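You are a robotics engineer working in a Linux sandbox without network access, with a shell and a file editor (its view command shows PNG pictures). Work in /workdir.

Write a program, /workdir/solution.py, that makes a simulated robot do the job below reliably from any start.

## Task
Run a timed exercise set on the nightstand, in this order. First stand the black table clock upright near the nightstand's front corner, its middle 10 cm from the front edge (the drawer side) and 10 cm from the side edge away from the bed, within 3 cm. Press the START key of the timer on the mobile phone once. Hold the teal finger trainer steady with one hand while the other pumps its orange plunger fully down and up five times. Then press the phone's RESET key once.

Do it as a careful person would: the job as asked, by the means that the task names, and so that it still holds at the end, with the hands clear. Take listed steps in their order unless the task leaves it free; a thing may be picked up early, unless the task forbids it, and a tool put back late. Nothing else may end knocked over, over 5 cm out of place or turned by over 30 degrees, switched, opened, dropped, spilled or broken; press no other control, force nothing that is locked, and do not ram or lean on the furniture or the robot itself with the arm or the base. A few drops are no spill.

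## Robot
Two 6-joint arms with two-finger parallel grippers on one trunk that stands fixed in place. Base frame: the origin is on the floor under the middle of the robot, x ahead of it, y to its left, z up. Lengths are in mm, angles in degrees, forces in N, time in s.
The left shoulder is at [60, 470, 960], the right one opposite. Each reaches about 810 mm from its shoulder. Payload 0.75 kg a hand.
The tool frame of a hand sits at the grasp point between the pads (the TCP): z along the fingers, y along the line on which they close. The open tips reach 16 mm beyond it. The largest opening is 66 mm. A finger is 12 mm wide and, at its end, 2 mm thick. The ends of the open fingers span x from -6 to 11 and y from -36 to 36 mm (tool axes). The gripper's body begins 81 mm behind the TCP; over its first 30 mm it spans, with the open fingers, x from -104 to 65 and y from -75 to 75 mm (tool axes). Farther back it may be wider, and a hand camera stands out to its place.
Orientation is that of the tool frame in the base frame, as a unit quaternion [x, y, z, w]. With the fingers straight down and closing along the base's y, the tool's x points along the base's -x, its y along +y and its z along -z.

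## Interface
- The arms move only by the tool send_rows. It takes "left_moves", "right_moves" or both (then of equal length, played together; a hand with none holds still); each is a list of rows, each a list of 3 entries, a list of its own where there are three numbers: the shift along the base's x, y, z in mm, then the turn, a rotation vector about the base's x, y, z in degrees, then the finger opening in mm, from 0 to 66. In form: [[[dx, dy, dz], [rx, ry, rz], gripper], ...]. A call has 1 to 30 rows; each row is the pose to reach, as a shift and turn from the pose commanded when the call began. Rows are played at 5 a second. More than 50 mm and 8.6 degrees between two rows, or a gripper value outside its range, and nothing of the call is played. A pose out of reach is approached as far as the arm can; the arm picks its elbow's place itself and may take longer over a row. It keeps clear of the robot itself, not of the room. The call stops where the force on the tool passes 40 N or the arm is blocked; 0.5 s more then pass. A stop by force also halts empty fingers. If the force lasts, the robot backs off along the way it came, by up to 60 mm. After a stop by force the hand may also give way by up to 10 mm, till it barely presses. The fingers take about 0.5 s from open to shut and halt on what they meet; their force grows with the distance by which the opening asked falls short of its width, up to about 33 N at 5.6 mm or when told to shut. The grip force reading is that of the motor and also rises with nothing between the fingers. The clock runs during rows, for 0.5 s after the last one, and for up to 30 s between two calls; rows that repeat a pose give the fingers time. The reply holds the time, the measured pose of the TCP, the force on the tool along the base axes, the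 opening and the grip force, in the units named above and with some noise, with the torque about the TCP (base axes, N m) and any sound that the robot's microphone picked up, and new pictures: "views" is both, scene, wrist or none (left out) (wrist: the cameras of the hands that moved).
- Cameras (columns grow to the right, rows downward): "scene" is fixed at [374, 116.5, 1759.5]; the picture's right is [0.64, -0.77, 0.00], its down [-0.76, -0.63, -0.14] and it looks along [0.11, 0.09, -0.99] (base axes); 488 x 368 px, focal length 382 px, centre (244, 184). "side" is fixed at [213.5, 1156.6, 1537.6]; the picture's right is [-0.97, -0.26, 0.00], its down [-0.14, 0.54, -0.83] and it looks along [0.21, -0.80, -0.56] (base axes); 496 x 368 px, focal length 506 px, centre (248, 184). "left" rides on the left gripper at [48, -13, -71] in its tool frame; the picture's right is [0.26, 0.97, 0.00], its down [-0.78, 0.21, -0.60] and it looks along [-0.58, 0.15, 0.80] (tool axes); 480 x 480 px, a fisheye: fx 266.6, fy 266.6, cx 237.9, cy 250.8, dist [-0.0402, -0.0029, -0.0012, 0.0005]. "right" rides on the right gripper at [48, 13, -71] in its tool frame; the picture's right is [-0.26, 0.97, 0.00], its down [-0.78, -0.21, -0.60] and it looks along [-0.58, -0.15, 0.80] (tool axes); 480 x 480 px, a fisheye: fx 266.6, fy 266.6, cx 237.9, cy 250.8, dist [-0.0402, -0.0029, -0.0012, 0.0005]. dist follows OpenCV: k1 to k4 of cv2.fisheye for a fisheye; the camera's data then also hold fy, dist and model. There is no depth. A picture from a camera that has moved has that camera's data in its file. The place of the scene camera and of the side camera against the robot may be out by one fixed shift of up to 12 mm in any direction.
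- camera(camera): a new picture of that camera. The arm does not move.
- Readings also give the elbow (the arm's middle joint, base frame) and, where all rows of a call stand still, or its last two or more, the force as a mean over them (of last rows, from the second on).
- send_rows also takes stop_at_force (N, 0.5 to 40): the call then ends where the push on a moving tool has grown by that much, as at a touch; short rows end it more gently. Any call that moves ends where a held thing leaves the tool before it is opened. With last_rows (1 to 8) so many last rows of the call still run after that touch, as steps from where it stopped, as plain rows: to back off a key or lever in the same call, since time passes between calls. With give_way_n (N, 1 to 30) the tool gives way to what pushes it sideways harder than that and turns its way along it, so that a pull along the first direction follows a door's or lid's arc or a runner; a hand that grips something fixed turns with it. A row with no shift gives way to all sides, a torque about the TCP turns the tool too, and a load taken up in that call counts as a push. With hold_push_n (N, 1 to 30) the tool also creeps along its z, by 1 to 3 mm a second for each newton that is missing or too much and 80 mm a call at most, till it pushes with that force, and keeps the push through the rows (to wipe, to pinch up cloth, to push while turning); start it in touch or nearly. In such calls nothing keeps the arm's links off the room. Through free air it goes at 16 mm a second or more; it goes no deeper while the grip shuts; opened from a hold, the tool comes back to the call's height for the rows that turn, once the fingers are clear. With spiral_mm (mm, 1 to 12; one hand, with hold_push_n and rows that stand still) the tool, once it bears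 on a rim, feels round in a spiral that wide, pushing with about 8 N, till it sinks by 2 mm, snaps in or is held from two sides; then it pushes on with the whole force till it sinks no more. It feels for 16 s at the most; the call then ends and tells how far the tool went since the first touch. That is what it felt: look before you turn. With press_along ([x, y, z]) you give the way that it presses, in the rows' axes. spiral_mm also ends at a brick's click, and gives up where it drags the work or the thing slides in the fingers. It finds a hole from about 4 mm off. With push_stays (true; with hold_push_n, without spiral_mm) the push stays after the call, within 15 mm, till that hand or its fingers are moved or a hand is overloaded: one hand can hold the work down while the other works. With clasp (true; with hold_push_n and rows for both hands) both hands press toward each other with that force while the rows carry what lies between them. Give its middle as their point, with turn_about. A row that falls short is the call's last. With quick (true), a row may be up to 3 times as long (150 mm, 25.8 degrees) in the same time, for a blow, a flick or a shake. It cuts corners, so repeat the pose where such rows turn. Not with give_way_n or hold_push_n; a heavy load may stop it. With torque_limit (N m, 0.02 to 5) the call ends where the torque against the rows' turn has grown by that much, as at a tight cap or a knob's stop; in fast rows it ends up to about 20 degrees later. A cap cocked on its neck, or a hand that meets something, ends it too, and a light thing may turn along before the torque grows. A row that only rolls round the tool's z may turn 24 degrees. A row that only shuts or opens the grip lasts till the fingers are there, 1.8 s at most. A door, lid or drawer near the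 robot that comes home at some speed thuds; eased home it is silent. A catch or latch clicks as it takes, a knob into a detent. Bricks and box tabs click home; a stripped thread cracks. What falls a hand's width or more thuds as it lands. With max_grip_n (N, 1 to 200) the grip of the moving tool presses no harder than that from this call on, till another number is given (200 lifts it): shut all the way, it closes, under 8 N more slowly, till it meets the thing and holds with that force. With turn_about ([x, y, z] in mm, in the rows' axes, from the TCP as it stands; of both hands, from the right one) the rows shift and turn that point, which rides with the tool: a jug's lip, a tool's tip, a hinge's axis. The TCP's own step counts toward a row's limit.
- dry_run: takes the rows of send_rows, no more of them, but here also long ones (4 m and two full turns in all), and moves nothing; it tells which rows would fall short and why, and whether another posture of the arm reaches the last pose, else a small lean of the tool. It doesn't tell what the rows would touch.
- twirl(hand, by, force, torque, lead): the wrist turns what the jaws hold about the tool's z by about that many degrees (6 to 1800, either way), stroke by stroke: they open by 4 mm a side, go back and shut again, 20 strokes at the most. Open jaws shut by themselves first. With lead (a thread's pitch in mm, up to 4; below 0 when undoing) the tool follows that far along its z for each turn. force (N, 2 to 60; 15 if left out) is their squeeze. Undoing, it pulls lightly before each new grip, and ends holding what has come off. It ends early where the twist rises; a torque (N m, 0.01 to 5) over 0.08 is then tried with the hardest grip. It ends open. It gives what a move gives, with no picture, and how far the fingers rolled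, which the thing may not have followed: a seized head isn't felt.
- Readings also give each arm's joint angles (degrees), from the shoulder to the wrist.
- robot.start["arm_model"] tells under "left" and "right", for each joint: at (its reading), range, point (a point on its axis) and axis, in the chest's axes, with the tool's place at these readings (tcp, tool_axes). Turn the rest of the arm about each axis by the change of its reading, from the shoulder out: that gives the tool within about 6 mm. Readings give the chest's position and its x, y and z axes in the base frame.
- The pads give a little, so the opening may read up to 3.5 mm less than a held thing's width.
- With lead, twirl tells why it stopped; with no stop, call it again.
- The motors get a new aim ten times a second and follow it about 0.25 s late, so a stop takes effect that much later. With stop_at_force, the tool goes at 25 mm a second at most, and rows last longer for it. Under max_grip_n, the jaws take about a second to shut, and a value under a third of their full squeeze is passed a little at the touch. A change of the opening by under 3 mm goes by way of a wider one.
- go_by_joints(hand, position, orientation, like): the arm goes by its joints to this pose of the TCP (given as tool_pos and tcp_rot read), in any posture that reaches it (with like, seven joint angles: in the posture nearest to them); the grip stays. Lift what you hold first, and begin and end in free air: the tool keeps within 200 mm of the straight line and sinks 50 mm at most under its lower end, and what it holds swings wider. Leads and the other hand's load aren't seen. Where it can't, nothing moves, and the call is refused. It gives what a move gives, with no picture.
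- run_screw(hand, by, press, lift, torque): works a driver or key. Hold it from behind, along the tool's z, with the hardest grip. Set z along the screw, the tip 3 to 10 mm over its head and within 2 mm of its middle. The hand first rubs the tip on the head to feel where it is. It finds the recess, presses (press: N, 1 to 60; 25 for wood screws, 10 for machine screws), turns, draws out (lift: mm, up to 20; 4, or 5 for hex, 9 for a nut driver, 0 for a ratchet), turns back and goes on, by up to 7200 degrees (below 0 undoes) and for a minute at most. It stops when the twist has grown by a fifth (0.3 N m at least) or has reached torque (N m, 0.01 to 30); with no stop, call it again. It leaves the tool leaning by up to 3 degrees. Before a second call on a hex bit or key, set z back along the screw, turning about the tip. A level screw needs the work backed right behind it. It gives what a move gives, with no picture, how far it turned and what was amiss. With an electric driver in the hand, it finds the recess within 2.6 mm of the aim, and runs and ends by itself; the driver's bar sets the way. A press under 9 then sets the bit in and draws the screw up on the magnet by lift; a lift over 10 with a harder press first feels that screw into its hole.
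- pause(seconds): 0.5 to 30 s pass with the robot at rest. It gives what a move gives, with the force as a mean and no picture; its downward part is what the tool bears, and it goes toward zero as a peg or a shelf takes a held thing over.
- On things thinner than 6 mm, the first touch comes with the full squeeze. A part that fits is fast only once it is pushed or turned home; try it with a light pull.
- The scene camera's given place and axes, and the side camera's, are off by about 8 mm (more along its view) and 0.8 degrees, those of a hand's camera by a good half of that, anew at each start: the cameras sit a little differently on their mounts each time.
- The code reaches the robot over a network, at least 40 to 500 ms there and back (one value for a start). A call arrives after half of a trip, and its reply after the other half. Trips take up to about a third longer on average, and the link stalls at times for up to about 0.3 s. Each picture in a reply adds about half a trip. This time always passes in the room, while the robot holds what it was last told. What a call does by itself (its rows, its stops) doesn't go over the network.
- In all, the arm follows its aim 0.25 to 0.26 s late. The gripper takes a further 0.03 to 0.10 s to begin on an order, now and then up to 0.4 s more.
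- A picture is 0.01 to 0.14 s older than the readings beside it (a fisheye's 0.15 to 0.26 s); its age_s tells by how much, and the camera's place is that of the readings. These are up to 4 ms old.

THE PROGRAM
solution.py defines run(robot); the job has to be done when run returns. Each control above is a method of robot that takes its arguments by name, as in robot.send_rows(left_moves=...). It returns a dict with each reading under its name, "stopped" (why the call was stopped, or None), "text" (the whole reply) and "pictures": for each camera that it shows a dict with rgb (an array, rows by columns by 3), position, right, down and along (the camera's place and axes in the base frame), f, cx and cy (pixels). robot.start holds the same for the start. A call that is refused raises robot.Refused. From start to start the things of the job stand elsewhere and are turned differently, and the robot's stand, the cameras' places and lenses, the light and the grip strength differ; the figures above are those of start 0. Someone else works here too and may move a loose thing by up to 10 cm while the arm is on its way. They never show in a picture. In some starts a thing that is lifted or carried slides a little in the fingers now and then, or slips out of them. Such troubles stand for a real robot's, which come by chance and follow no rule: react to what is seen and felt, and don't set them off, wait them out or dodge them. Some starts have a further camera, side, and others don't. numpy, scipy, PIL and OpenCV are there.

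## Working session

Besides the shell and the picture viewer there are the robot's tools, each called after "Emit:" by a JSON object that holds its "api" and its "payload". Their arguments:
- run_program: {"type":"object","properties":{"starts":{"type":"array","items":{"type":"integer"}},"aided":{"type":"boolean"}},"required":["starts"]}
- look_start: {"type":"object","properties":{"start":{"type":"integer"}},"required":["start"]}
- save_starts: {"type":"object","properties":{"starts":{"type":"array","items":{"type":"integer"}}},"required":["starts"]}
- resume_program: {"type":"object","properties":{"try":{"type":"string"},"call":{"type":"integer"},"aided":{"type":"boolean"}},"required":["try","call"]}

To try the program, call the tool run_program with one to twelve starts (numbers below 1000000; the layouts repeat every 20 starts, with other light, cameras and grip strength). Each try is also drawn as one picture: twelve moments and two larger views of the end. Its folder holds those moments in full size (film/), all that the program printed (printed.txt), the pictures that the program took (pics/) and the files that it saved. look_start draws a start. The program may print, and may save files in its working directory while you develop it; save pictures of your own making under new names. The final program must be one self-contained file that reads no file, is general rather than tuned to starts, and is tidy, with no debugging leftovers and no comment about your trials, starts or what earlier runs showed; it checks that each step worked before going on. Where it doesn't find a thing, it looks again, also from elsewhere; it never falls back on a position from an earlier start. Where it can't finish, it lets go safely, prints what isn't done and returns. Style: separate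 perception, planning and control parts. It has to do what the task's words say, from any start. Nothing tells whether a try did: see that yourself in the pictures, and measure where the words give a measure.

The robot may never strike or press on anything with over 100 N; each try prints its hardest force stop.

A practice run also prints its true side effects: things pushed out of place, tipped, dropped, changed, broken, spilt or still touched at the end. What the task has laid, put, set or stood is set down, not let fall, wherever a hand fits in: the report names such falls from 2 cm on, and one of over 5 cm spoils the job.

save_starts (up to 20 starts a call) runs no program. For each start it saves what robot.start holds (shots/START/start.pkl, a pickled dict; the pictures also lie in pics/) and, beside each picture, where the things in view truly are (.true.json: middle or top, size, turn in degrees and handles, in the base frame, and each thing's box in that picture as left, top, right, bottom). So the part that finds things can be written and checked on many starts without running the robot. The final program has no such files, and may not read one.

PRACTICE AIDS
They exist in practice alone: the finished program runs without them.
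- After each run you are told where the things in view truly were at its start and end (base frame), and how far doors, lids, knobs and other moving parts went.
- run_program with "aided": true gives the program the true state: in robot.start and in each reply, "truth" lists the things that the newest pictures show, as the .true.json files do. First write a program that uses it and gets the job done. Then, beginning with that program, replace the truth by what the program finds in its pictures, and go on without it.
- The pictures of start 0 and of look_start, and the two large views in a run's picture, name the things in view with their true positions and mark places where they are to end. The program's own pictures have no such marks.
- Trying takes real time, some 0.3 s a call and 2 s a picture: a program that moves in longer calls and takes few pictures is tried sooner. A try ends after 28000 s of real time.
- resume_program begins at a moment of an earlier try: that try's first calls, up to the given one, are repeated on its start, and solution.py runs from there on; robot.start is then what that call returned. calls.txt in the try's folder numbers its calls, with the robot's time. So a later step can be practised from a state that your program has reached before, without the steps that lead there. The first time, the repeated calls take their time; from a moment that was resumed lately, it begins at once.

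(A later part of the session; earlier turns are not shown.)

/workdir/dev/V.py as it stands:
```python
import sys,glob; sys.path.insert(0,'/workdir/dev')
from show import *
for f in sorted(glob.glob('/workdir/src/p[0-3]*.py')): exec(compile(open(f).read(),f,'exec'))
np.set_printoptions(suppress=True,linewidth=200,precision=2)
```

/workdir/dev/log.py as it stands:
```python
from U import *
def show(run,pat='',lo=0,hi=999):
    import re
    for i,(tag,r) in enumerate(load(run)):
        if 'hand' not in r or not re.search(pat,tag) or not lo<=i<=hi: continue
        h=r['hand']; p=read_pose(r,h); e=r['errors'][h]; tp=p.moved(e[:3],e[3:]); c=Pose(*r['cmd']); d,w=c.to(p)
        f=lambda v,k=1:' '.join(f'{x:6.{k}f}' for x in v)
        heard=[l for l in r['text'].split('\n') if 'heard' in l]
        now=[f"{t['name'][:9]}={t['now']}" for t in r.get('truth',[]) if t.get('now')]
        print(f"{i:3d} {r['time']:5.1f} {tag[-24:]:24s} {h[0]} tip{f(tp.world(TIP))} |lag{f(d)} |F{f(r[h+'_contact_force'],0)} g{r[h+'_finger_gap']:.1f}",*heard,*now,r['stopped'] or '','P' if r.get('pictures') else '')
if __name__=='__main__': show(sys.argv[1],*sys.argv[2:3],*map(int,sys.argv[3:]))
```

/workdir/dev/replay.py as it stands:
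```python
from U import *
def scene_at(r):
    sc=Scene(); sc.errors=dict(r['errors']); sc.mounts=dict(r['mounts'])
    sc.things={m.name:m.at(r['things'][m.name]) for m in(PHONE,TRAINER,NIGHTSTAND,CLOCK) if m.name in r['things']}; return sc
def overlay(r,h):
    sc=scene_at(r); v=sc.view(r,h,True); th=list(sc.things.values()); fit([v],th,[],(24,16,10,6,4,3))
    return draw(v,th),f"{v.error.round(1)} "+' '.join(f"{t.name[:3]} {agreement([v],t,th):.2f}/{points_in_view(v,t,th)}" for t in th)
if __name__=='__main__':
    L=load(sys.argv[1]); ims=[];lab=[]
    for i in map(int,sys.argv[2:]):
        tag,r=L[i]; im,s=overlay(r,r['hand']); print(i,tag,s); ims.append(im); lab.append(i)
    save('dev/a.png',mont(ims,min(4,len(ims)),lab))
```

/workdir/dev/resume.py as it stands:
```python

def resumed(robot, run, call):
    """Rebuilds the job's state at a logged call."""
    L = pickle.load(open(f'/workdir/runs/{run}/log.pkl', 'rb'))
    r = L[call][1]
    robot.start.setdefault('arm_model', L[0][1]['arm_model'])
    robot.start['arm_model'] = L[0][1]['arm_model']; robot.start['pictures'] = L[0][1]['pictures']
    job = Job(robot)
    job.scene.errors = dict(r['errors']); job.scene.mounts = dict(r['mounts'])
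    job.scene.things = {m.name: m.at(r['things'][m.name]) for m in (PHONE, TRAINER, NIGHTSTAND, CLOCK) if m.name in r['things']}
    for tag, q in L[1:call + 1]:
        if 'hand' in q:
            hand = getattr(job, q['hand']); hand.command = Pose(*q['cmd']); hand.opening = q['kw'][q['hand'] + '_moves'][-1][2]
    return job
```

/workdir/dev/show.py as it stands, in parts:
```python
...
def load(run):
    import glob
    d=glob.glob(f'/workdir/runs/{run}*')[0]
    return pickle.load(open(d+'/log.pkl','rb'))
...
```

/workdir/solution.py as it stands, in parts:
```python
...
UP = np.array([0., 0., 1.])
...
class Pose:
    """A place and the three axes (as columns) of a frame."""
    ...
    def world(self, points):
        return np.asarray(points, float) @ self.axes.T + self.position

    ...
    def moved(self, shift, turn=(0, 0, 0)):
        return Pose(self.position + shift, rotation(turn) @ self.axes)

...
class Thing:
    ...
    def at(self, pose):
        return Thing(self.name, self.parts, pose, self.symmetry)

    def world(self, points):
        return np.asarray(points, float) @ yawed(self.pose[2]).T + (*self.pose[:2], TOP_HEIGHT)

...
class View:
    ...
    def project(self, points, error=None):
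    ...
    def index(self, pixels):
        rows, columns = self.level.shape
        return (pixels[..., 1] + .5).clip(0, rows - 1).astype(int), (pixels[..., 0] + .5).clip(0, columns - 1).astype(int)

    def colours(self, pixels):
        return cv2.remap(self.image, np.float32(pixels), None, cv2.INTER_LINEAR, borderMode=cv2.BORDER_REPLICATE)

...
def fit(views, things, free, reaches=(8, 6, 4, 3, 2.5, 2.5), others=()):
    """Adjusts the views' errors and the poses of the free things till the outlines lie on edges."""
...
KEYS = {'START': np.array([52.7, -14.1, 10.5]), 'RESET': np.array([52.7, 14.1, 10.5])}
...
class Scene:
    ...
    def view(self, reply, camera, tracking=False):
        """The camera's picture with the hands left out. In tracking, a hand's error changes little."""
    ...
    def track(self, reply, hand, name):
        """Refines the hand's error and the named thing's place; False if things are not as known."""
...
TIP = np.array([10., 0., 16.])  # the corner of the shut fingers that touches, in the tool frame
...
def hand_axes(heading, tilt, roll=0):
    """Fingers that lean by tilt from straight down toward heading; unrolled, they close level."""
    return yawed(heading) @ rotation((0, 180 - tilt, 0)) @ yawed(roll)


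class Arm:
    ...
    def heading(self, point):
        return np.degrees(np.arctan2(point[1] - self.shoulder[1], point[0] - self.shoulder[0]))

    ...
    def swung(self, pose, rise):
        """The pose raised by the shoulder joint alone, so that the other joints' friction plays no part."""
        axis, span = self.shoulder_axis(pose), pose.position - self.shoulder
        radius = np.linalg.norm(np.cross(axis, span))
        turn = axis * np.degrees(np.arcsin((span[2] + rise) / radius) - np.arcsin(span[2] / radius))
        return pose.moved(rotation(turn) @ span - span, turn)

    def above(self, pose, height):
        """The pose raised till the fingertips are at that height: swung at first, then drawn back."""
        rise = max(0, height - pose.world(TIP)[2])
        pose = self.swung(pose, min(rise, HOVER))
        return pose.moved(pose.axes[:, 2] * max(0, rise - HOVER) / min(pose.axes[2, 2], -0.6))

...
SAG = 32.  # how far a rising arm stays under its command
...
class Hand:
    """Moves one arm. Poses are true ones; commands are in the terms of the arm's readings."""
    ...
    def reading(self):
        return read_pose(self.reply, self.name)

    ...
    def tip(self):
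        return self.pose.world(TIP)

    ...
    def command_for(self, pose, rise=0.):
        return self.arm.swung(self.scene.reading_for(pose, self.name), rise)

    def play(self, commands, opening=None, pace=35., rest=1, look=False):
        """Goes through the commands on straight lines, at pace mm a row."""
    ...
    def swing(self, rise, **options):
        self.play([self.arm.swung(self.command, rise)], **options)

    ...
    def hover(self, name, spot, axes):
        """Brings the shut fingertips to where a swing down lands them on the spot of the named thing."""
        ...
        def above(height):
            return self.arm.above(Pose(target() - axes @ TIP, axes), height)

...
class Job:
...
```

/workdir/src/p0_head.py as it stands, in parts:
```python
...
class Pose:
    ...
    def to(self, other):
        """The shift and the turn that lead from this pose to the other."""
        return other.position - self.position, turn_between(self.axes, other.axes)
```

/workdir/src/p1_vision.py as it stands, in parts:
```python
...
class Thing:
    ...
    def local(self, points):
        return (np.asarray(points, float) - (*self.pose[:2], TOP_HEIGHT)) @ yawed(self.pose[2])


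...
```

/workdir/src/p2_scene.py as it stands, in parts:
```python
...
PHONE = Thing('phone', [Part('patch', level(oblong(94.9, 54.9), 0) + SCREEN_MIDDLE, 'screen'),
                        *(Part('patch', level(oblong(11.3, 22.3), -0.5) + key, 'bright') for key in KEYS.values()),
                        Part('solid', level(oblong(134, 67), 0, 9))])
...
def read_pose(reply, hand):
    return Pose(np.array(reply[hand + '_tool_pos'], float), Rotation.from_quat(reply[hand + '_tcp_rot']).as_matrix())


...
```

```bash
cd /workdir && cat > dev/ekey.py <<'E'
def digits(job):
    h = job.left; v = job.scene.view(h.reply, 'left', True); th = [t.at(t.pose) for t in job.scene.things.values()]
    fit([v], th, [], (10, 6, 4, 3)); ph = [t for t in th if t.name == 'phone'][0]; fit([v], th, [ph], (4, 3))
    x, y = np.meshgrid(np.arange(4, 38, .5), np.arange(14, -16, -.5))
    px = v.project(ph.world(np.stack([x, y, 0 * x + 9.5], -1))); c = v.colours(px)[..., 1]
    return c / np.percentile(c, 80), v.usable[v.index(px)] > 0
def running(job):
    h = job.left; a, m = digits(job); h.play([h.command], rest=2, look=True); b, n = digits(job)
    return ((abs(a - b) > .45) & m & n).sum()
STATE = [False]
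def trials(job, geometry, methods, spot=(0, 0, 0)):
    h = job.left; key = KEYS['START'] + spot
    target = lambda: job.scene.things['phone'].world(key)
    aside, tilt, roll = geometry
    h.hover('phone', key, hand_axes(h.arm.heading(target()) + aside, tilt, roll))
    h.swing(SAG + 2, look=True); out = {}
    for name, gap, press in methods:
        job.scene.track(h.reply, 'left', 'phone')
        miss = (target() - h.arm.swung(h.pose, 745.5 - h.tip[2]).world(TIP)) * (1, 1, 0)
        c = h.command.moved(miss * (np.linalg.norm(miss) > 1.5))
        drop = h.command.position[2] - h.reading.position[2] + 2 + h.tip[2] - 746.5 - gap
        h.play([h.arm.swung(c, -drop)], pace=15, rest=1)
        h.clicks = 0
        try: press(h)
        except Upset as u: print(u)
        a = h.clicks
        h.clicks = 0; h.swing(h.lag + SAG + 28, pace=45, rest=1, look=True); b = h.clicks
        n = running(job); now = n > 12
        out.setdefault(name, []).append('ok' if a + b == 1 and now != STATE[0] else f"{a}{b}{'t' if now != STATE[0] else '-'}")
        STATE[0] = now
    print(geometry, spot, '; '.join(f"{k}: {' '.join(v)}" for k, v in out.items()))
def ramp(step, depth=9):
    def press(h):
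        total = h.tip[2] - 746.5 + depth; n = max(1, int(round(total / step)))
        h.play([h.arm.swung(h.command, -total / n * k) for k in range(1, n + 1)], pace=100, rest=1)
    return press
E
cat > dev/e1.py <<'E'
def _run(robot):
    job = resumed(robot, '010_start0', 35)
    Job.exp = exp; job.exp()
def exp(self):
    M = [(f'r{s}', g, ramp(s)) for s, g in ((3.5, 5), (6, 10), (14, 20))] * 4
    for g in ((0, 33, 0), (0, 15, 0), (0, 50, 0), (0, 33, 45), (0, 33, -45)):
        trials(self, g, M)
E
cat src/p*.py dev/wrap.py dev/resume.py dev/ekey.py dev/e1.py > solution.py
```

```text
(no output)
```

Emit:
{"api": "resume_program", "payload": {"try": "010_start0", "call": 35, "aided": true}}

```text
start 0: the program ran to its end; ended at 168 s after 55 calls; force stops 1, the hardest at 40 N; side effects: none; picture: runs/013_start0/film.png
truly, at the start (base frame, mm): table clock middle [538.0, -73.0, 802.0], turned -149.0 degrees; nightstand top top [559.0, 262.0, 735.0], turned -135.0 degrees; phone start key middle [600.0, 101.0, 745.0], slid to -0.0 (shut 0.0, open 1.0); finger press trainer middle [503.0, 47.0, 752.0], turned -123.0 degrees; trainer plunger middle [503.0, 47.0, 788.0], slid to -0.0 (shut 0.0, open 15.0); phone reset key middle [620.0, 121.0, 745.0], slid to -0.0 (shut 0.0, open 1.0); mobile phone middle [573.0, 148.0, 740.0], turned -45.0 degrees; bedside lamp switch middle [709.0, 197.0, 782.0], slid to -0.0 (shut 0.0, open 4.0); bedside lamp middle [799.0, 177.0, 1132.0], turned -135.0 degrees
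truly, at the end (base frame, mm): table clock middle [411.0, 132.0, 802.0], turned -140.0 degrees; nightstand top top [559.0, 262.0, 735.0], turned -135.0 degrees; phone start key middle [601.0, 101.0, 745.0], slid to -0.0 (shut 0.0, open 1.0); finger press trainer middle [503.0, 47.0, 752.0], turned -123.0 degrees; trainer plunger middle [503.0, 47.0, 788.0], slid to -0.0 (shut 0.0, open 15.0); phone reset key middle [620.0, 121.0, 745.0], slid to -0.0 (shut 0.0, open 1.0); mobile phone middle [573.0, 148.0, 740.0], turned -45.0 degrees; bedside lamp switch middle [709.0, 197.0, 782.0], slid to -0.0 (shut 0.0, open 4.0); bedside lamp middle [799.0, 177.0, 1132.0], turned -135.0 degrees; top nightstand drawer middle [622.0, 218.0, 600.0], slid to 0.0 (shut 0.0, open 330.0)
truly, parts that move: phone start key slides from 0 (shut) to 1 (open) mm: -0 at the start, -0 to 1 on the way, -0 at the end; trainer plunger slides from 0 (shut) to 15 (open) mm: -0 at the start, -0 to -0 on the way, -0 at the end; phone reset key slides from 0 (shut) to 1 (open) mm: -0 at the start, -0 to -0 on the way, -0 at the end; bedside lamp switch slides from 0 (shut) to 4 (open) mm: -0 at the start, -0 to -0 on the way, -0 at the end; top nightstand drawer slides from 0 (shut) to 330 (open) mm: 0 at the start, 0 to 0 on the way, 0 at the end
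(0, 33, 0) (0, 0, 0) r3.5: ok ok ok ok; r6: ok 20t 20- ok; r14: 20t 20- 20t 20t
Traceback (most recent call last):
  File "solution.py", line 1015, in run
    try: _run(Spy(robot))
         ~~~~^^^^^^^^^^^^
  File "solution.py", line 1070, in _run
    Job.exp = exp; job.exp()
                   ~~~~~~~^^
  File "solution.py", line 1074, in exp
    trials(self, g, M)
    ~~~~~~^^^^^^^^^^^^
  File "solution.py", line 1046, in trials
    h.hover('phone', key, hand_axes(h.arm.heading(target()) + aside, tilt, roll))
    ~~~~~~~^^^^^^^^^^^^^^^^^^^^^^^^^^^^^^^^^^^^^^^^^^^^^^^^^^^^^^^^^^^^^^^^^^^^^^
  File "solution.py", line 842, in hover
    self.steer(name, miss, 2.)
    ~~~~~~~~~~^^^^^^^^^^^^^^^^
  File "solution.py", line 824, in steer
    self.play([self.command.moved(miss())], rest=2, look=True)
    ~~~~~~~~~^^^^^^^^^^^^^^^^^^^^^^^^^^^^^^^^^^^^^^^^^^^^^^^^^
  File "solution.py", line 798, in play
    raise Upset(f"the {self.name} hand was stopped: {self.reply['stopped']}")
<run_path>.Upset: the left hand was stopped: stopped in row 3 (left hand): the force on the tool passed its limit at 40 N (the readings are from after the stop); the commanded pose is now the measured one
```

```bash
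cd /workdir && cat >> dev/ekey.py <<'E'
def raw(h, cmds, **kw):
    rows = [[s.tolist(), t.tolist(), h.opening] for s, t in map(h.command.to, cmds)]
    part = cmds
    h.reply = h.robot.send_rows(left_moves=rows, views='none', **kw); h.clicks += str(h.reply.get('heard')).count('click')
    h.command = cmds[-1]
    if h.reply['stopped']: h.command = h.reading
Hand.raw = lambda self, cmds, **kw: raw(self, cmds, **kw)
def vertical(step, depth=9):
    def press(h):
        total = h.tip[2] - 746.5 + depth; n = max(1, int(round(total / step)))
        h.play([h.command.moved(-total / n * k * UP) for k in range(1, n + 1)], pace=100, rest=1)
    return press
def safe(job, *a, **k):
    try: trials(job, *a, **k)
    except Upset as u: print(a[0], u)
E
cat > dev/e1.py <<'E'
def _run(robot):
    job = resumed(robot, '010_start0', 35)
    Job.exp = exp; job.exp()
def exp(self):
    M = [(f'r{s}', g, ramp(s)) for s, g in ((2.8, 6), (3.5, 8), (4.5, 10))] * 5
    for g in ((0, 33, 0), (0, 25, 0), (0, 50, 0), (0, 33, 45)):
        safe(self, g, M)
E
cat src/p*.py dev/wrap.py dev/resume.py dev/ekey.py dev/e1.py > solution.py
```

```text
(no output)
```

Emit:
{"api": "resume_program", "payload": {"try": "010_start0", "call": 35}}

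```text
start 0: the program ran to its end; ended at 302 s after 133 calls; force stops 0; side effects: none; picture: runs/014_start0/film.png
truly, at the start (base frame, mm): table clock middle [538.0, -73.0, 802.0], turned -149.0 degrees; nightstand top top [559.0, 262.0, 735.0], turned -135.0 degrees; phone start key middle [600.0, 101.0, 745.0], slid to -0.0 (shut 0.0, open 1.0); finger press trainer middle [503.0, 47.0, 752.0], turned -123.0 degrees; trainer plunger middle [503.0, 47.0, 788.0], slid to -0.0 (shut 0.0, open 15.0); phone reset key middle [620.0, 121.0, 745.0], slid to -0.0 (shut 0.0, open 1.0); mobile phone middle [573.0, 148.0, 740.0], turned -45.0 degrees; bedside lamp switch middle [709.0, 197.0, 782.0], slid to -0.0 (shut 0.0, open 4.0); bedside lamp middle [799.0, 177.0, 1132.0], turned -135.0 degrees
truly, at the end (base frame, mm): table clock middle [411.0, 132.0, 802.0], turned -140.0 degrees; nightstand top top [559.0, 262.0, 735.0], turned -135.0 degrees; phone start key middle [602.0, 100.0, 745.0], slid to -0.0 (shut 0.0, open 1.0); finger press trainer middle [503.0, 47.0, 752.0], turned -123.0 degrees; trainer plunger middle [503.0, 47.0, 788.0], slid to -0.0 (shut 0.0, open 15.0); phone reset key middle [622.0, 120.0, 745.0], slid to -0.0 (shut 0.0, open 1.0); mobile phone middle [574.0, 147.0, 740.0], turned -45.0 degrees; bedside lamp switch middle [709.0, 197.0, 782.0], slid to -0.0 (shut 0.0, open 4.0); bedside lamp middle [799.0, 177.0, 1132.0], turned -135.0 degrees; top nightstand drawer middle [622.0, 218.0, 600.0], slid to 0.0 (shut 0.0, open 330.0)
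truly, parts that move: phone start key slides from 0 (shut) to 1 (open) mm: -0 at the start, -0 to 1 on the way, -0 at the end; trainer plunger slides from 0 (shut) to 15 (open) mm: -0 at the start, -0 to -0 on the way, -0 at the end; phone reset key slides from 0 (shut) to 1 (open) mm: -0 at the start, -0 to -0 on the way, -0 at the end; bedside lamp switch slides from 0 (shut) to 4 (open) mm: -0 at the start, -0 to -0 on the way, -0 at the end; top nightstand drawer slides from 0 (shut) to 330 (open) mm: 0 at the start, 0 to 0 on the way, 0 at the end
(0, 33, 0) (0, 0, 0) r2.8: ok ok ok ok ok; r3.5: ok ok ok ok ok; r4.5: ok 10- ok ok 20-
(0, 25, 0) (0, 0, 0) r2.8: 20t ok ok ok ok; r3.5: ok ok ok 10- 10-; r4.5: ok 20t 10- 20t ok
(0, 50, 0) the left hand does not settle at the phone
(0, 33, 45) the left hand does not settle at the phone
```

```bash
cd /workdir
python dev/log.py 014 '' 120 140 | cut -c1-170
```

```text
120 280.2 un/exp/safe/trials/swing l tip 608.4   98.3  771.5 |lag  -7.7    5.0  -34.0 |F    -1      1     -8 g0.0  P
121 281.7 /exp/safe/trials/running l tip 608.7   98.3  772.3 |lag  -7.4    5.0  -33.2 |F     1     -2     -9 g0.0  P
122 283.6 _run/exp/safe/trials     l tip 601.5  103.4  753.4 |lag  -3.6    2.6    0.8 |F   -19     13      4 g0.0  
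123 285.6 un/exp/safe/trials/press l tip 600.5  103.9  745.1 |lag  -0.5    0.4    8.3 |F   -22     15     11 g0.0 heard: click  
124 286.9 un/exp/safe/trials/swing l tip 607.7   98.8  775.0 |lag  -8.4    5.6  -30.0 |F    26    -18     -7 g0.0  P
125 288.4 /exp/safe/trials/running l tip 607.7   98.8  775.3 |lag  -8.4    5.6  -29.7 |F    24    -16     -8 g0.0  P
126 290.4 _run/exp/safe/trials     l tip 602.6  102.1  754.7 |lag  -3.3    2.0    0.1 |F   -19     14      4 g0.0  
127 292.1 un/exp/safe/trials/press l tip 600.8  103.5  745.3 |lag  -0.9    0.5    7.8 |F   -17     11      9 g0.0 heard: click  
128 293.5 un/exp/safe/trials/swing l tip 608.0   98.4  773.3 |lag  -8.4    5.3  -31.9 |F    17    -12     -9 g0.0  P
129 295.0 /exp/safe/trials/running l tip 608.2   97.9  774.6 |lag  -8.2    4.9  -30.6 |F    17    -12     -7 g0.0  P
130 298.3 safe/trials/hover/travel l tip 477.7  186.7  933.0 |lag  17.6  -12.1  -12.0 |F    14     -9     -4 g0.0  P
131 299.9 un/exp/safe/trials/hover l tip 486.0  174.9  928.6 |lag-121.4   76.4  152.9 |F   -10      6      4 g0.0  P
132 301.1 safe/trials/hover/travel l tip 485.4  174.7  929.8 |lag -39.8   28.7  -14.7 |F    -7      3     -1 g0.0  P
133 302.2 un/exp/safe/trials/hover l tip 486.9  173.6  928.7 |lag-119.2   82.4  153.7 |F   -12      6      2 g0.0  P
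```

```bash
cd /workdir && python - <<'E'
import sys; sys.path.insert(0,'dev')
from U import *
L=load('014')
for i in (130,131,132,133): print(i,L[i][1]['text'][:900].replace('\n',' | ')); print()
print(L[0][1]['arm_model']['left']['range'] if 'arm_model' in L[0][1] else '')
E
```

```text
130 time: 298.3 | left_tool_pos: [473.3, 187.8, 953.2] | left_tcp_rot: [0.258, 0.859, -0.138, 0.421] | left_contact_force: [13.7, -8.6, -3.9] | left_wrist_torque: [0.18, 0.34, -0.15] | left_finger_gap: 0.0 | left_gripper_force: 25.5 | left_joint angles: [34.1, 7.5, 0.0, 118.2, 19.7, 1.9, -18.8] | left_elbow: [140.2, 414.5, 1250.0] | left hand out of reach, approached as far as the arm can: row 10 (row 10: the arm can't take that pose from this posture; short by 22.0 mm and 4.0 degrees) | right_tool_pos: [333.4, -80.5, 1071.5] | right_tcp_rot: [-0.368, 0.893, 0.118, 0.23] | right_contact_force: [-0.2, 1.2, -0.4] | right_wrist_torque: [0.01, 0.02, 0.0] | right_finger_gap: 65.5 | right_gripper_force: 0.1 | right_joint angles: [56.3, 3.3, 0.0, 88.9, -4.0, 58.0, 12.7] | right_elbow: [99.4, -406.0, 1256.9] | left joints allow a turn about the tool's z of: [210.0, -280.0] | chest position: [0.1, 0.0, 960.2] | chest axes: [[1.0, 0.0, 0.0]

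131 time: 299.9 | left_tool_pos: [483.8, 180.4, 948.7] | left_tcp_rot: [0.256, 0.856, -0.138, 0.428] | left_contact_force: [-10.2, 6.2, 3.9] | left_wrist_torque: [0.12, 0.42, -0.09] | left_finger_gap: 0.0 | left_gripper_force: 26.0 | left_joint angles: [34.3, 10.0, 0.0, 116.1, 23.0, 0.5, -22.0] | left_elbow: [152.0, 406.3, 1244.0] | left hand out of reach, approached as far as the arm can: row 1 (row 1: the arm can't take that pose from this posture; short by 8.0 mm and 0.0 degrees) | right_tool_pos: [333.4, -80.5, 1071.5] | right_tcp_rot: [-0.368, 0.893, 0.118, 0.23] | right_contact_force: [0.8, 0.0, 0.0] | right_wrist_torque: [0.02, 0.01, 0.01] | right_finger_gap: 65.5 | right_gripper_force: 0.1 | right_joint angles: [56.3, 3.3, 0.0, 88.9, -4.0, 58.0, 12.7] | right_elbow: [99.4, -406.0, 1256.9] | left joints allow a turn about the tool's z of: [160.0, -350.0] | chest position: [0.1, 0.0, 960.2] | chest axes: [[1.0, 0.0, 0.0], [0

132 time: 301.1 | left_tool_pos: [483.6, 180.0, 948.6] | left_tcp_rot: [0.265, 0.853, -0.134, 0.428] | left_contact_force: [-6.7, 2.6, -0.9] | left_wrist_torque: [-0.07, -0.37, 0.06] | left_finger_gap: 0.0 | left_gripper_force: 25.6 | left_joint angles: [34.3, 10.1, 0.0, 116.0, 23.2, 0.8, -23.3] | left_elbow: [152.8, 407.3, 1244.3] | left hand out of reach, approached as far as the arm can: row 1 (row 1: the arm can't take that pose from this posture; short by 24.0 mm and 6.0 degrees) | right_tool_pos: [333.4, -80.5, 1071.5] | right_tcp_rot: [-0.368, 0.893, 0.118, 0.23] | right_contact_force: [-0.6, 0.4, -0.3] | right_wrist_torque: [0.01, 0.0, -0.02] | right_finger_gap: 65.5 | right_gripper_force: 0.0 | right_joint angles: [56.3, 3.3, 0.0, 88.9, -4.0, 58.0, 12.7] | right_elbow: [99.4, -406.0, 1256.9] | left joints allow a turn about the tool's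 z of: [190.0, -320.0] | chest position: [0.1, 0.0, 960.2] | chest axes: [[1.0, 0.0, 0.0]

133 time: 302.2 | left_tool_pos: [484.7, 179.1, 948.3] | left_tcp_rot: [0.263, 0.854, -0.136, 0.427] | left_contact_force: [-12.1, 5.9, 1.6] | left_wrist_torque: [-0.05, -0.24, -0.01] | left_finger_gap: 0.0 | left_gripper_force: 26.0 | left_joint angles: [34.3, 10.3, 0.0, 115.7, 24.2, 0.8, -24.0] | left_elbow: [151.5, 408.5, 1245.6] | left hand out of reach, approached as far as the arm can: row 1 (row 1: the arm can't take that pose from this posture; short by 26.0 mm and 0.0 degrees) | right_tool_pos: [333.4, -80.5, 1071.5] | right_tcp_rot: [-0.368, 0.893, 0.118, 0.23] | right_contact_force: [0.4, 0.6, -1.0] | right_wrist_torque: [0.01, -0.01, 0.0] | right_finger_gap: 65.5 | right_gripper_force: 0.1 | right_joint angles: [56.3, 3.3, 0.0, 88.9, -4.0, 58.0, 12.7] | right_elbow: [99.4, -406.0, 1256.9] | left joints allow a turn about the tool's z of: [190.0, -350.0] | chest position: [0.1, 0.0, 960.2] | chest axes: [[1.0, 0.0, 0.0]

[[-175.0, 175.0], [-104.0, 70.0], [0.0, 0.0], [2.0, 178.0], [-175.0, 175.0], [-105.0, 126.0], [-175.0, 175.0]]
```

```bash
cd /workdir && python - <<'E'
s=open('dev/ekey.py').read()
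s=s.replace("""    h.hover('phone', key, hand_axes(h.arm.heading(target()) + aside, tilt, roll))
    h.swing(SAG + 2, look=True); out = {}
""","""    axes = hand_axes(h.arm.heading(target()) + aside, tilt, roll)
    h.play([h.command_for(h.arm.above(Pose(target() - axes @ TIP, axes), 776), SAG + 15)], look=True)
    for _ in range(2):
        job.scene.track(h.reply, 'left', 'phone')
        miss = (target() - h.arm.swung(h.pose, 745.5 - h.tip[2]).world(TIP)) * (1, 1, 0)
        h.play([h.command.moved(miss)], look=True)
    out = {}; print(h.reply['left_joint angles'], end=' ')
""")
open('dev/ekey.py','w').write(s)
E
cat > dev/e1.py <<'E'
def _run(robot):
    job = resumed(robot, '010_start0', 35)
    Job.exp = exp; job.exp()
def exp(self):
    M = [(f'r{s}', g, ramp(s, 10)) for s, g in ((2, 5), (3.2, 8), (5, 10), (8, 14))] * 5
    for g in ((0, 42, 0), (0, 50, 0), (0, 33, 45), (40, 40, 0)):
        safe(self, g, M)
E
cat src/p*.py dev/wrap.py dev/resume.py dev/ekey.py dev/e1.py > solution.py
```

```text
(no output)
```

Emit:
{"api": "resume_program", "payload": {"try": "010_start0", "call": 35}}

```text
start 0: the program ran to its end; ended at 616 s after 332 calls; force stops 0; side effects: none; picture: runs/015_start0/film.png
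truly, at the start (base frame, mm): table clock middle [538.0, -73.0, 802.0], turned -149.0 degrees; nightstand top top [559.0, 262.0, 735.0], turned -135.0 degrees; phone start key middle [600.0, 101.0, 745.0], slid to -0.0 (shut 0.0, open 1.0); finger press trainer middle [503.0, 47.0, 752.0], turned -123.0 degrees; trainer plunger middle [503.0, 47.0, 788.0], slid to -0.0 (shut 0.0, open 15.0); phone reset key middle [620.0, 121.0, 745.0], slid to -0.0 (shut 0.0, open 1.0); mobile phone middle [573.0, 148.0, 740.0], turned -45.0 degrees; bedside lamp switch middle [709.0, 197.0, 782.0], slid to -0.0 (shut 0.0, open 4.0); bedside lamp middle [799.0, 177.0, 1132.0], turned -135.0 degrees
truly, at the end (base frame, mm): table clock middle [411.0, 132.0, 802.0], turned -140.0 degrees; nightstand top top [559.0, 262.0, 735.0], turned -135.0 degrees; phone start key middle [599.0, 103.0, 745.0], slid to -0.0 (shut 0.0, open 1.0); finger press trainer middle [503.0, 47.0, 752.0], turned -123.0 degrees; trainer plunger middle [503.0, 47.0, 788.0], slid to -0.0 (shut 0.0, open 15.0); phone reset key middle [618.0, 123.0, 745.0], slid to -0.0 (shut 0.0, open 1.0); mobile phone middle [571.0, 150.0, 740.0], turned -45.0 degrees; bedside lamp switch middle [709.0, 197.0, 782.0], slid to -0.0 (shut 0.0, open 4.0); top nightstand drawer middle [622.0, 218.0, 600.0], slid to 0.0 (shut 0.0, open 330.0); bedside lamp middle [799.0, 177.0, 1132.0], turned -135.0 degrees
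truly, parts that move: phone start key slides from 0 (shut) to 1 (open) mm: -0 at the start, -0 to 1 on the way, -0 at the end; trainer plunger slides from 0 (shut) to 15 (open) mm: -0 at the start, -0 to -0 on the way, -0 at the end; phone reset key slides from 0 (shut) to 1 (open) mm: -0 at the start, -0 to -0 on the way, -0 at the end; bedside lamp switch slides from 0 (shut) to 4 (open) mm: -0 at the start, -0 to -0 on the way, -0 at the end; top nightstand drawer slides from 0 (shut) to 330 (open) mm: 0 at the start, 0 to 0 on the way, 0 at the end
[33.9, 47.7, 0.0, 74.8, 5.2, 8.5, -4.6] (0, 42, 0) (0, 0, 0) r2: ok ok ok 10- ok; r3.2: 20- ok ok 10- ok; r5: ok ok 10- ok ok; r8: 20- ok 20- 20t 20t
[34.0, 47.9, 0.0, 81.2, -4.4, -5.1, 4.5] (0, 50, 0) (0, 0, 0) r2: ok ok ok ok ok; r3.2: 10- ok ok ok 10-; r5: 20- ok ok ok ok; r8: 20t ok 20- 20- ok
[34.1, 49.3, 0.0, 79.2, -34.8, -1.2, 27.9] (0, 33, 45) (0, 0, 0) r2: 00- 00t 00t 00- 00t; r3.2: 00t 00t 00t 00t 00t; r5: 00t 00t 00t 00t 00t; r8: ok ok 00t ok ok
[34.2, 50.8, 0.0, 78.9, -51.7, -1.1, 45.8] (40, 40, 0) (0, 0, 0) r2: 00- 00t 00t 00t 00t; r3.2: 00t 00t 00t 00t 00t; r5: 00t 00t 00t 00t 00t; r8: ok 00t 00t 00t 00t
```

```bash
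cd /workdir && python - <<'E'
import sys; sys.path.insert(0,'dev')
from replay import *
L=load('015')
for i,(tag,r) in enumerate(L):
    if tag.endswith('press') and (i>165 or i%16<4) and i%8<4:
        p=read_pose(r,'left'); e=r['errors']['left']; tp=p.moved(e[:3],e[3:]); c=Pose(*r['cmd']); d,w=c.to(p); ph=PHONE.at(r['things']['phone'])
        print(i,ph.local(tp.world(TIP))-KEYS['START'],'lag',d,w,'zrow',tp.axes[2],r['left_joint angles'][4:],r.get('heard'),'reach' in r['text'])
E
```

```text
17 [-0.53 -0.02 -0.38] lag [-1.22 -0.25  8.98] [-0.78 -0.56 -0.73] zrow [-0.67 -0.01 -0.74] [6.2, 8.0, -5.9] click, click False
33 [ 1.01  1.34 -0.38] lag [ 1.36 -1.04 11.34] [-1.15 -0.92 -0.57] zrow [-0.68 -0.02 -0.74] [5.9, 8.0, -5.5] click False
49 [ 0.79  0.63 -0.56] lag [ 0.43 -0.85  8.4 ] [-0.95 -0.57 -0.31] zrow [-0.67 -0.02 -0.74] [3.7, 8.2, -3.0] click, click False
65 [ 0.33 -1.06 -0.4 ] lag [ 0.3  -0.68 11.55] [-1.01 -0.7  -0.52] zrow [-0.67 -0.02 -0.74] [3.3, 8.3, -2.7] click, click False
81 [-0.41  1.28 -0.22] lag [ 2.06 -0.46 11.37] [-0.98 -0.7  -0.52] zrow [-0.67 -0.01 -0.74] [6.1, 8.3, -5.7] click, click False
96 [ 1.52  1.46 -0.68] lag [ 1.43 -0.27 10.86] [-1.11 -0.88 -0.31] zrow [-0.77 -0.   -0.64] [-1.3, -5.5, 1.7] click, click False
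112 [ 0.43 -0.6  -0.42] lag [ 0.19 -1.24  8.67] [-0.85 -0.38 -0.67] zrow [-0.77 -0.01 -0.64] [-4.8, -5.3, 4.9] click False
128 [0.8  0.42 0.18] lag [-0.13  0.17  8.7 ] [-0.87 -0.34 -0.57] zrow [-0.77 -0.01 -0.64] [-5.3, -5.1, 5.5] click False
144 [ 1.01  0.31 -0.34] lag [-0.24 -0.4   8.77] [-1.02 -0.43 -0.6 ] zrow [-0.77 -0.01 -0.64] [-4.2, -5.3, 4.5] click False
160 [ 2.17 -1.37 -0.38] lag [ 0.09 -2.02 10.13] [-1.13 -0.51 -0.5 ] zrow [-0.77 -0.01 -0.64] [-3.8, -5.1, 4.2] click False
171 [ 3.92  0.05 -1.2 ] lag [4.25 5.97 3.41] [-29.82   2.83  27.66] zrow [-0.74  0.09 -0.66] [-49.3, -1.1, 42.4] None False
179 [ 1.54  1.14 -0.09] lag [4.42 7.11 0.08] [-29.78   3.59  27.57] zrow [-0.74  0.09 -0.66] [-48.8, -1.6, 42.1] None False
187 [ 1.11 -0.3  -0.34] lag [4.74 5.78 4.55] [-29.8    2.83  27.69] zrow [-0.74  0.09 -0.67] [-41.7, -1.3, 34.8] None False
195 [ 0.45  0.21 -0.34] lag [ 3.28  6.58 -0.33] [-29.4    3.24  27.45] zrow [-0.74  0.09 -0.67] [-42.8, -1.2, 35.8] None False
203 [ 0.59 -0.82 -0.71] lag [4.19 5.39 4.1 ] [-29.68   2.94  27.6 ] zrow [-0.74  0.09 -0.67] [-39.9, -1.2, 33.1] None False
211 [ 1.49  0.01 -0.14] lag [2.34 6.23 0.25] [-29.48   3.22  27.28] zrow [-0.74  0.1  -0.66] [-48.4, -1.2, 41.2] None False
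219 [1.53 0.69 0.17] lag [4.75 4.67 4.96] [-30.     3.08  27.61] zrow [-0.75  0.09 -0.66] [-48.5, -1.6, 41.8] None False
227 [ 0.57  0.94 -0.55] lag [ 3.17  6.82 -1.06] [-29.39   3.41  27.69] zrow [-0.74  0.09 -0.67] [-45.5, -1.2, 38.6] None False
235 [ 1.62 -0.03 -0.33] lag [5.05 4.64 4.65] [-29.83   2.89  27.56] zrow [-0.74  0.09 -0.66] [-40.5, -1.3, 33.6] None False
243 [ 1.19  0.01 -0.19] lag [ 1.96  6.07 -0.35] [-29.39   3.25  27.45] zrow [-0.74  0.1  -0.66] [-43.9, -1.3, 36.8] None False
258 [ 3.59  1.01 -0.59] lag [6.4  0.45 0.78] [  3.37 -10.59 -44.42] zrow [-0.74  0.1  -0.67] [-42.4, -0.9, 35.6] None False
266 [ 5.81  0.11 -0.54] lag [ 3.67 -0.1  -5.2 ] [  4.23 -10.77 -44.51] zrow [-0.74  0.1  -0.67] [-23.7, -0.9, 16.5] None False
274 [ 3.84  2.16 -0.89] lag [ 5.64 -0.05  0.27] [  3.52 -10.96 -44.26] zrow [-0.74  0.09 -0.67] [-21.8, -1.5, 14.8] None False
282 [ 3.24  2.66 -0.61] lag [ 4.03  1.38 -5.2 ] [  4.08 -10.59 -44.16] zrow [-0.74  0.1  -0.67] [-21.7, -1.2, 14.7] None False
290 [ 4.02  2.27 -0.49] lag [ 5.72 -0.4   1.04] [  3.69 -11.03 -44.57] zrow [-0.74  0.1  -0.67] [-22.6, -1.4, 15.2] None False
298 [ 2.25  0.62 -0.79] lag [ 2.74  1.47 -5.37] [  4.05 -10.64 -44.43] zrow [-0.74  0.09 -0.67] [-19.9, -1.4, 12.7] None False
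306 [ 3.24  1.67 -0.73] lag [ 5.87 -1.36  0.6 ] [  3.47 -10.88 -44.28] zrow [-0.74  0.09 -0.67] [-19.0, -1.4, 12.0] None False
314 [ 2.72  2.78 -0.7 ] lag [ 3.64  2.46 -5.27] [  4.07 -10.59 -44.16] zrow [-0.74  0.09 -0.67] [-21.2, -1.4, 14.2] None False
322 [ 5.26  1.91 -0.82] lag [ 5.   -1.5   0.88] [  3.47 -11.01 -44.37] zrow [-0.74  0.1  -0.67] [-16.0, -1.7, 8.9] None False
330 [ 4.46  3.49 -0.65] lag [ 4.73  0.85 -5.48] [  4.04 -10.71 -44.04] zrow [-0.74  0.09 -0.67] [-14.3, -1.7, 7.2] None False
```

```bash
cd /workdir && python - <<'E'
import sys; sys.path.insert(0,'dev')
from replay import *
L=load('015')
for i in list(range(126,135))+list(range(164,168))+list(range(200,218)):
    tag,r=L[i]; n=len(r['kw']['left_moves']); p=read_pose(r,'left'); e=r['errors']['left']; tp=p.moved(e[:3],e[3:])
    print(i,tag[-8:],n,round(r['time']-L[i-1][1]['time'],1),tp.world(TIP),r['left_contact_force'],r['left_joint angles'],r.get('heard'),[l for l in r['text'].split('\n') if 'hand' in l])
E
```

```text
126 /running 3 1.5 [607.28  99.43 774.97] [1.6, -1.5, -10.0] [34.0, 49.5, 0.0, 81.5, -4.5, -5.4, 4.8] None []
127 e/trials 5 2.0 [602.68 103.26 753.74] [-10.4, 8.8, 7.3] [34.0, 51.4, 0.0, 81.4, -3.9, -5.3, 4.1] None []
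128 ls/press 4 1.6 [601.99 103.53 745.68] [-11.9, 8.6, 10.1] [33.9, 52.4, 0.0, 80.9, -5.3, -5.1, 5.5] click []
129 ls/swing 3 1.3 [609.05  98.38 775.36] [5.1, -5.1, -7.8] [33.9, 49.8, 0.0, 80.8, -5.9, -5.0, 6.0] None []
130 /running 3 1.5 [609.35  98.08 776.26] [6.0, -5.0, -8.1] [33.9, 49.7, 0.0, 80.8, -6.0, -5.0, 6.0] None []
131 e/trials 5 2.0 [606.17 102.02 759.32] [-10.2, 7.4, 5.3] [33.9, 51.1, 0.0, 80.8, -3.4, -4.8, 3.6] None []
132 ls/press 4 1.5 [603.22 104.36 745.32] [-10.0, 8.0, 12.2] [34.0, 52.5, 0.0, 80.7, -1.0, -5.2, 1.5] click, click []
133 ls/swing 3 1.3 [609.59  99.53 772.75] [-0.7, -0.1, -10.3] [34.0, 50.0, 0.0, 80.6, -1.9, -4.8, 2.1] None []
134 /running 3 1.5 [610.11  99.09 773.77] [0.9, -0.3, -9.1] [34.0, 50.0, 0.0, 80.6, -1.9, -4.7, 2.1] None []
164 ls/press 4 1.5 [601.37 104.   745.04] [-4.2, 1.4, 9.8] [33.9, 52.3, 0.0, 81.3, -4.8, -5.6, 4.7] click []
165 ls/swing 3 1.4 [608.28  99.58 774.07] [-1.7, 1.1, -9.1] [33.9, 49.7, 0.0, 81.1, -5.5, -5.0, 5.7] None []
166 /running 3 1.5 [609.11  99.07 775.28] [0.0, -0.4, -8.1] [33.9, 49.6, 0.0, 81.0, -5.6, -5.0, 5.7] None []
167 e/trials 8 1.5 [607.86 101.58 775.09] [2.4, 0.3, -8.2] [33.8, 49.3, 0.0, 80.2, -27.4, -1.9, 20.3] None ["left hand out of reach, approached as far as the arm can: row 2 (row 2: the arm can't take that pose from this posture; short by 3.0 mm and 6.0 degrees)"]
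200 ls/swing 3 1.3 [604.95 100.33 762.  ] [6.5, -6.4, -11.6] [34.3, 50.9, 0.0, 79.2, -39.1, -1.2, 32.4] None []
201 /running 3 1.5 [604.86 100.37 762.5 ] [5.9, -6.0, -11.8] [34.3, 50.9, 0.0, 79.2, -39.2, -1.2, 32.5] None []
202 e/trials 5 2.0 [600.15 103.54 745.18] [-4.8, 4.7, 9.8] [34.3, 52.3, 0.0, 79.2, -39.5, -1.1, 32.7] click []
203 ls/press 5 1.7 [600.98 102.5  744.79] [-6.1, 6.5, 16.0] [34.3, 52.5, 0.0, 79.0, -39.9, -1.2, 33.1] None []
204 ls/swing 3 1.3 [604.72  99.88 761.01] [7.7, -7.1, -12.2] [34.3, 51.1, 0.0, 79.0, -41.0, -1.1, 34.3] None []
205 /running 3 1.6 [604.72  99.78 761.51] [6.6, -7.7, -11.8] [34.3, 51.0, 0.0, 79.0, -41.0, -1.1, 34.3] None []
206 e/trials 5 2.0 [601.01 102.68 745.32] [-4.2, 5.4, 10.3] [34.3, 52.5, 0.0, 79.0, -40.9, -1.2, 34.0] click []
207 ls/press 4 1.6 [600.4  101.71 744.62] [-6.3, 5.4, 15.7] [34.3, 52.6, 0.0, 79.0, -43.0, -1.6, 36.1] None []
208 ls/swing 3 1.6 [604.49 100.25 764.55] [6.9, -8.3, -12.2] [34.3, 50.6, 0.0, 79.4, -44.3, -1.1, 37.3] None []
209 /running 3 1.5 [604.29 100.06 764.95] [6.7, -8.4, -13.1] [34.3, 50.5, 0.0, 79.4, -44.9, -1.2, 37.8] None []
210 e/trials 5 2.0 [601.05 102.93 745.75] [-6.3, 6.8, 13.0] [34.3, 52.5, 0.0, 79.1, -47.2, -1.2, 40.4] click, click []
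211 ls/press 3 1.4 [602.21 102.32 745.36] [-5.1, 6.4, 15.3] [34.3, 52.7, 0.0, 78.7, -48.4, -1.2, 41.2] None []
212 ls/swing 3 1.3 [605.98  99.3  762.5 ] [7.5, -7.5, -12.3] [34.3, 51.2, 0.0, 78.7, -51.1, -1.2, 44.0] None []
213 /running 3 1.5 [606.18  99.2  763.1 ] [5.8, -8.2, -12.3] [34.3, 51.1, 0.0, 78.8, -51.1, -1.2, 44.0] None []
214 e/trials 5 2.0 [602.38 102.18 745.32] [-6.1, 5.2, 11.0] [34.3, 52.7, 0.0, 78.7, -54.8, -1.1, 47.8] click []
215 ls/press 2 1.1 [603.17 101.99 745.11] [-6.4, 5.2, 15.1] [34.3, 52.8, 0.0, 78.4, -55.0, -1.1, 47.9] None []
216 ls/swing 3 1.3 [607.56  98.57 764.67] [8.2, -9.3, -15.4] [34.3, 51.0, 0.0, 78.6, -56.9, -1.1, 50.0] None []
217 /running 3 1.5 [607.36  98.57 764.97] [7.5, -7.7, -14.7] [34.3, 51.0, 0.0, 78.6, -56.9, -1.1, 50.0] None []
```

```bash
cd /workdir && python - <<'E'
import sys; sys.path.insert(0,'dev')
from replay import *
L=load('015')
def tipz(r):
    p=read_pose(r,'left'); e=r['errors']['left']; return p.moved(e[:3],e[3:]).world(TIP)[2]
for i,(tag,r) in enumerate(L):
    if tag.endswith('press') and i>165:
        a=L[i-1][1]; c=lambda q:str(q.get('heard')).count('click')
        print(f"{i}: z{tipz(a):.0f} F{a['left_contact_force'][2]:.0f} {c(a)}{c(r)}{c(L[i+1][1])}",end=' | ')
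E
```

```text
171: z745 F15 200 | 175: z745 F6 100 | 179: z746 F10 100 | 183: z747 F6 010 | 187: z745 F9 100 | 191: z745 F13 100 | 195: z745 F6 100 | 199: z747 F5 010 | 203: z745 F10 100 | 207: z745 F10 100 | 211: z746 F13 200 | 215: z745 F11 100 | 219: z745 F10 100 | 223: z745 F9 100 | 227: z745 F11 100 | 231: z747 F7 010 | 235: z745 F14 200 | 239: z745 F7 200 | 243: z745 F10 100 | 247: z747 F5 010 | 254: z745 F18 200 | 258: z745 F16 100 | 262: z745 F18 100 | 266: z745 F16 101 | 270: z745 F18 100 | 274: z745 F18 100 | 278: z745 F16 100 | 282: z745 F17 100 | 286: z745 F19 100 | 290: z745 F17 200 | 294: z745 F16 100 | 298: z745 F15 100 | 302: z744 F18 100 | 306: z745 F17 100 | 310: z745 F16 100 | 314: z745 F16 100 | 318: z745 F18 100 | 322: z745 F18 100 | 326: z744 F16 100 | 330: z745 F16 100 | 
```

```bash
cd /workdir && cat > dev/e1.py <<'E'
def _run(robot):
    job = resumed(robot, '010_start0', 35)
    Job.exp = exp; job.exp()
def exp(self):
    h = self.left
    def show(t): print(t, h.tip.round(1), round(h.lag, 1), np.round(h.reply['left_contact_force']), h.reply['left_joint angles'], h.reply.get('heard') or '', [l for l in h.reply['text'].split('\n') if ': [' not in l and 'time' not in l[:5] and 'grip' not in l and 'gap' not in l and 'heard' not in l], [t['now'] for t in h.reply['truth'] if 'start' in t['name']])
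    for k in range(3): h.raw([h.command]); show('same')
    for k in range(6): h.raw([h.command.moved(UP * .02 * (-1) ** k)]); show('tiny')
    for k in range(2): h.raw([h.command.moved(UP * .3 * (-1) ** k)]); show('.3')
    h.swing(-24, pace=10); show('down')
    h.raw([h.command] * 8, hold_push_n=6, press_along=[0, 0, -1]); show('hold')
    h.raw([h.command] * 2); show('after')
    h.swing(60); show('up')
    h.swing(-50); show('down')
    h.raw([h.arm.swung(h.command, -5 * k) for k in range(1, 9)], stop_at_force=5); show('stop')
    h.swing(60); show('up')
E
cat src/p*.py dev/wrap.py dev/resume.py dev/ekey.py dev/e1.py > solution.py
```

```text
(no output)
```

Emit:
{"api": "resume_program", "payload": {"try": "010_start0", "call": 35, "aided": true}}

```text
start 0: the program ran to its end; ended at 78 s after 1 calls; force stops 0; side effects: none; picture: runs/016_start0/film.png
truly, at the start (base frame, mm): table clock middle [538.0, -73.0, 802.0], turned -149.0 degrees; nightstand top top [559.0, 262.0, 735.0], turned -135.0 degrees; phone start key middle [600.0, 101.0, 745.0], slid to -0.0 (shut 0.0, open 1.0); finger press trainer middle [503.0, 47.0, 752.0], turned -123.0 degrees; trainer plunger middle [503.0, 47.0, 788.0], slid to -0.0 (shut 0.0, open 15.0); phone reset key middle [620.0, 121.0, 745.0], slid to -0.0 (shut 0.0, open 1.0); mobile phone middle [573.0, 148.0, 740.0], turned -45.0 degrees; bedside lamp switch middle [709.0, 197.0, 782.0], slid to -0.0 (shut 0.0, open 4.0); bedside lamp middle [799.0, 177.0, 1132.0], turned -135.0 degrees
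truly, at the end (base frame, mm): table clock middle [411.0, 132.0, 802.0], turned -140.0 degrees; nightstand top top [559.0, 262.0, 735.0], turned -135.0 degrees; phone start key middle [600.0, 101.0, 745.0], slid to -0.0 (shut 0.0, open 1.0); finger press trainer middle [503.0, 47.0, 752.0], turned -123.0 degrees; trainer plunger middle [503.0, 47.0, 788.0], slid to -0.0 (shut 0.0, open 15.0); phone reset key middle [620.0, 121.0, 745.0], slid to -0.0 (shut 0.0, open 1.0); mobile phone middle [573.0, 148.0, 740.0], turned -45.0 degrees; bedside lamp switch middle [709.0, 197.0, 782.0], slid to -0.0 (shut 0.0, open 4.0); top nightstand drawer middle [622.0, 218.0, 600.0], slid to 0.0 (shut 0.0, open 330.0); bedside lamp middle [799.0, 177.0, 1132.0], turned -135.0 degrees
truly, parts that move: phone start key slides from 0 (shut) to 1 (open) mm: -0 at the start, -0 to -0 on the way, -0 at the end; trainer plunger slides from 0 (shut) to 15 (open) mm: -0 at the start, -0 to -0 on the way, -0 at the end; phone reset key slides from 0 (shut) to 1 (open) mm: -0 at the start, -0 to -0 on the way, -0 at the end; bedside lamp switch slides from 0 (shut) to 4 (open) mm: -0 at the start, -0 to -0 on the way, -0 at the end; top nightstand drawer slides from 0 (shut) to 330 (open) mm: 0 at the start, 0 to 0 on the way, 0 at the end
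Traceback (most recent call last):
  File "solution.py", line 1015, in run
    try: _run(Spy(robot))
         ~~~~^^^^^^^^^^^^
  File "solution.py", line 1090, in _run
    Job.exp = exp; job.exp()
                   ~~~~~~~^^
  File "solution.py", line 1094, in exp
    for k in range(3): h.raw([h.command]); show('same')
                       ~~~~~^^^^^^^^^^^^^
  File "solution.py", line 1079, in <lambda>
    Hand.raw = lambda self, cmds, **kw: raw(self, cmds, **kw)
                                        ~~~^^^^^^^^^^^^^^^^^^
  File "solution.py", line 1076, in raw
    h.reply = h.robot.send_rows(left_moves=rows, views='none', **kw); h.clicks += str(h.reply.get('heard')).count('click')
              ~~~~~~~~~~~~~~~~~^^^^^^^^^^^^^^^^^^^^^^^^^^^^^^^^^^^^^
  File "solution.py", line 1009, in call
    if hand and name == 'send_rows': d['hand'] = hand.name; d['cmd'] = (part[-1].position, part[-1].axes)
                                                                        ~~~~^^^^
TypeError: 'NoneType' object is not subscriptable
```

```bash
cd /workdir && sed -i "s/if hand and name == 'send_rows': d\['hand'\]/if hand and name == 'send_rows' and part: d['hand']/" dev/wrap.py && cat src/p*.py dev/wrap.py dev/resume.py dev/ekey.py dev/e1.py > solution.py
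```

```text
(no output)
```

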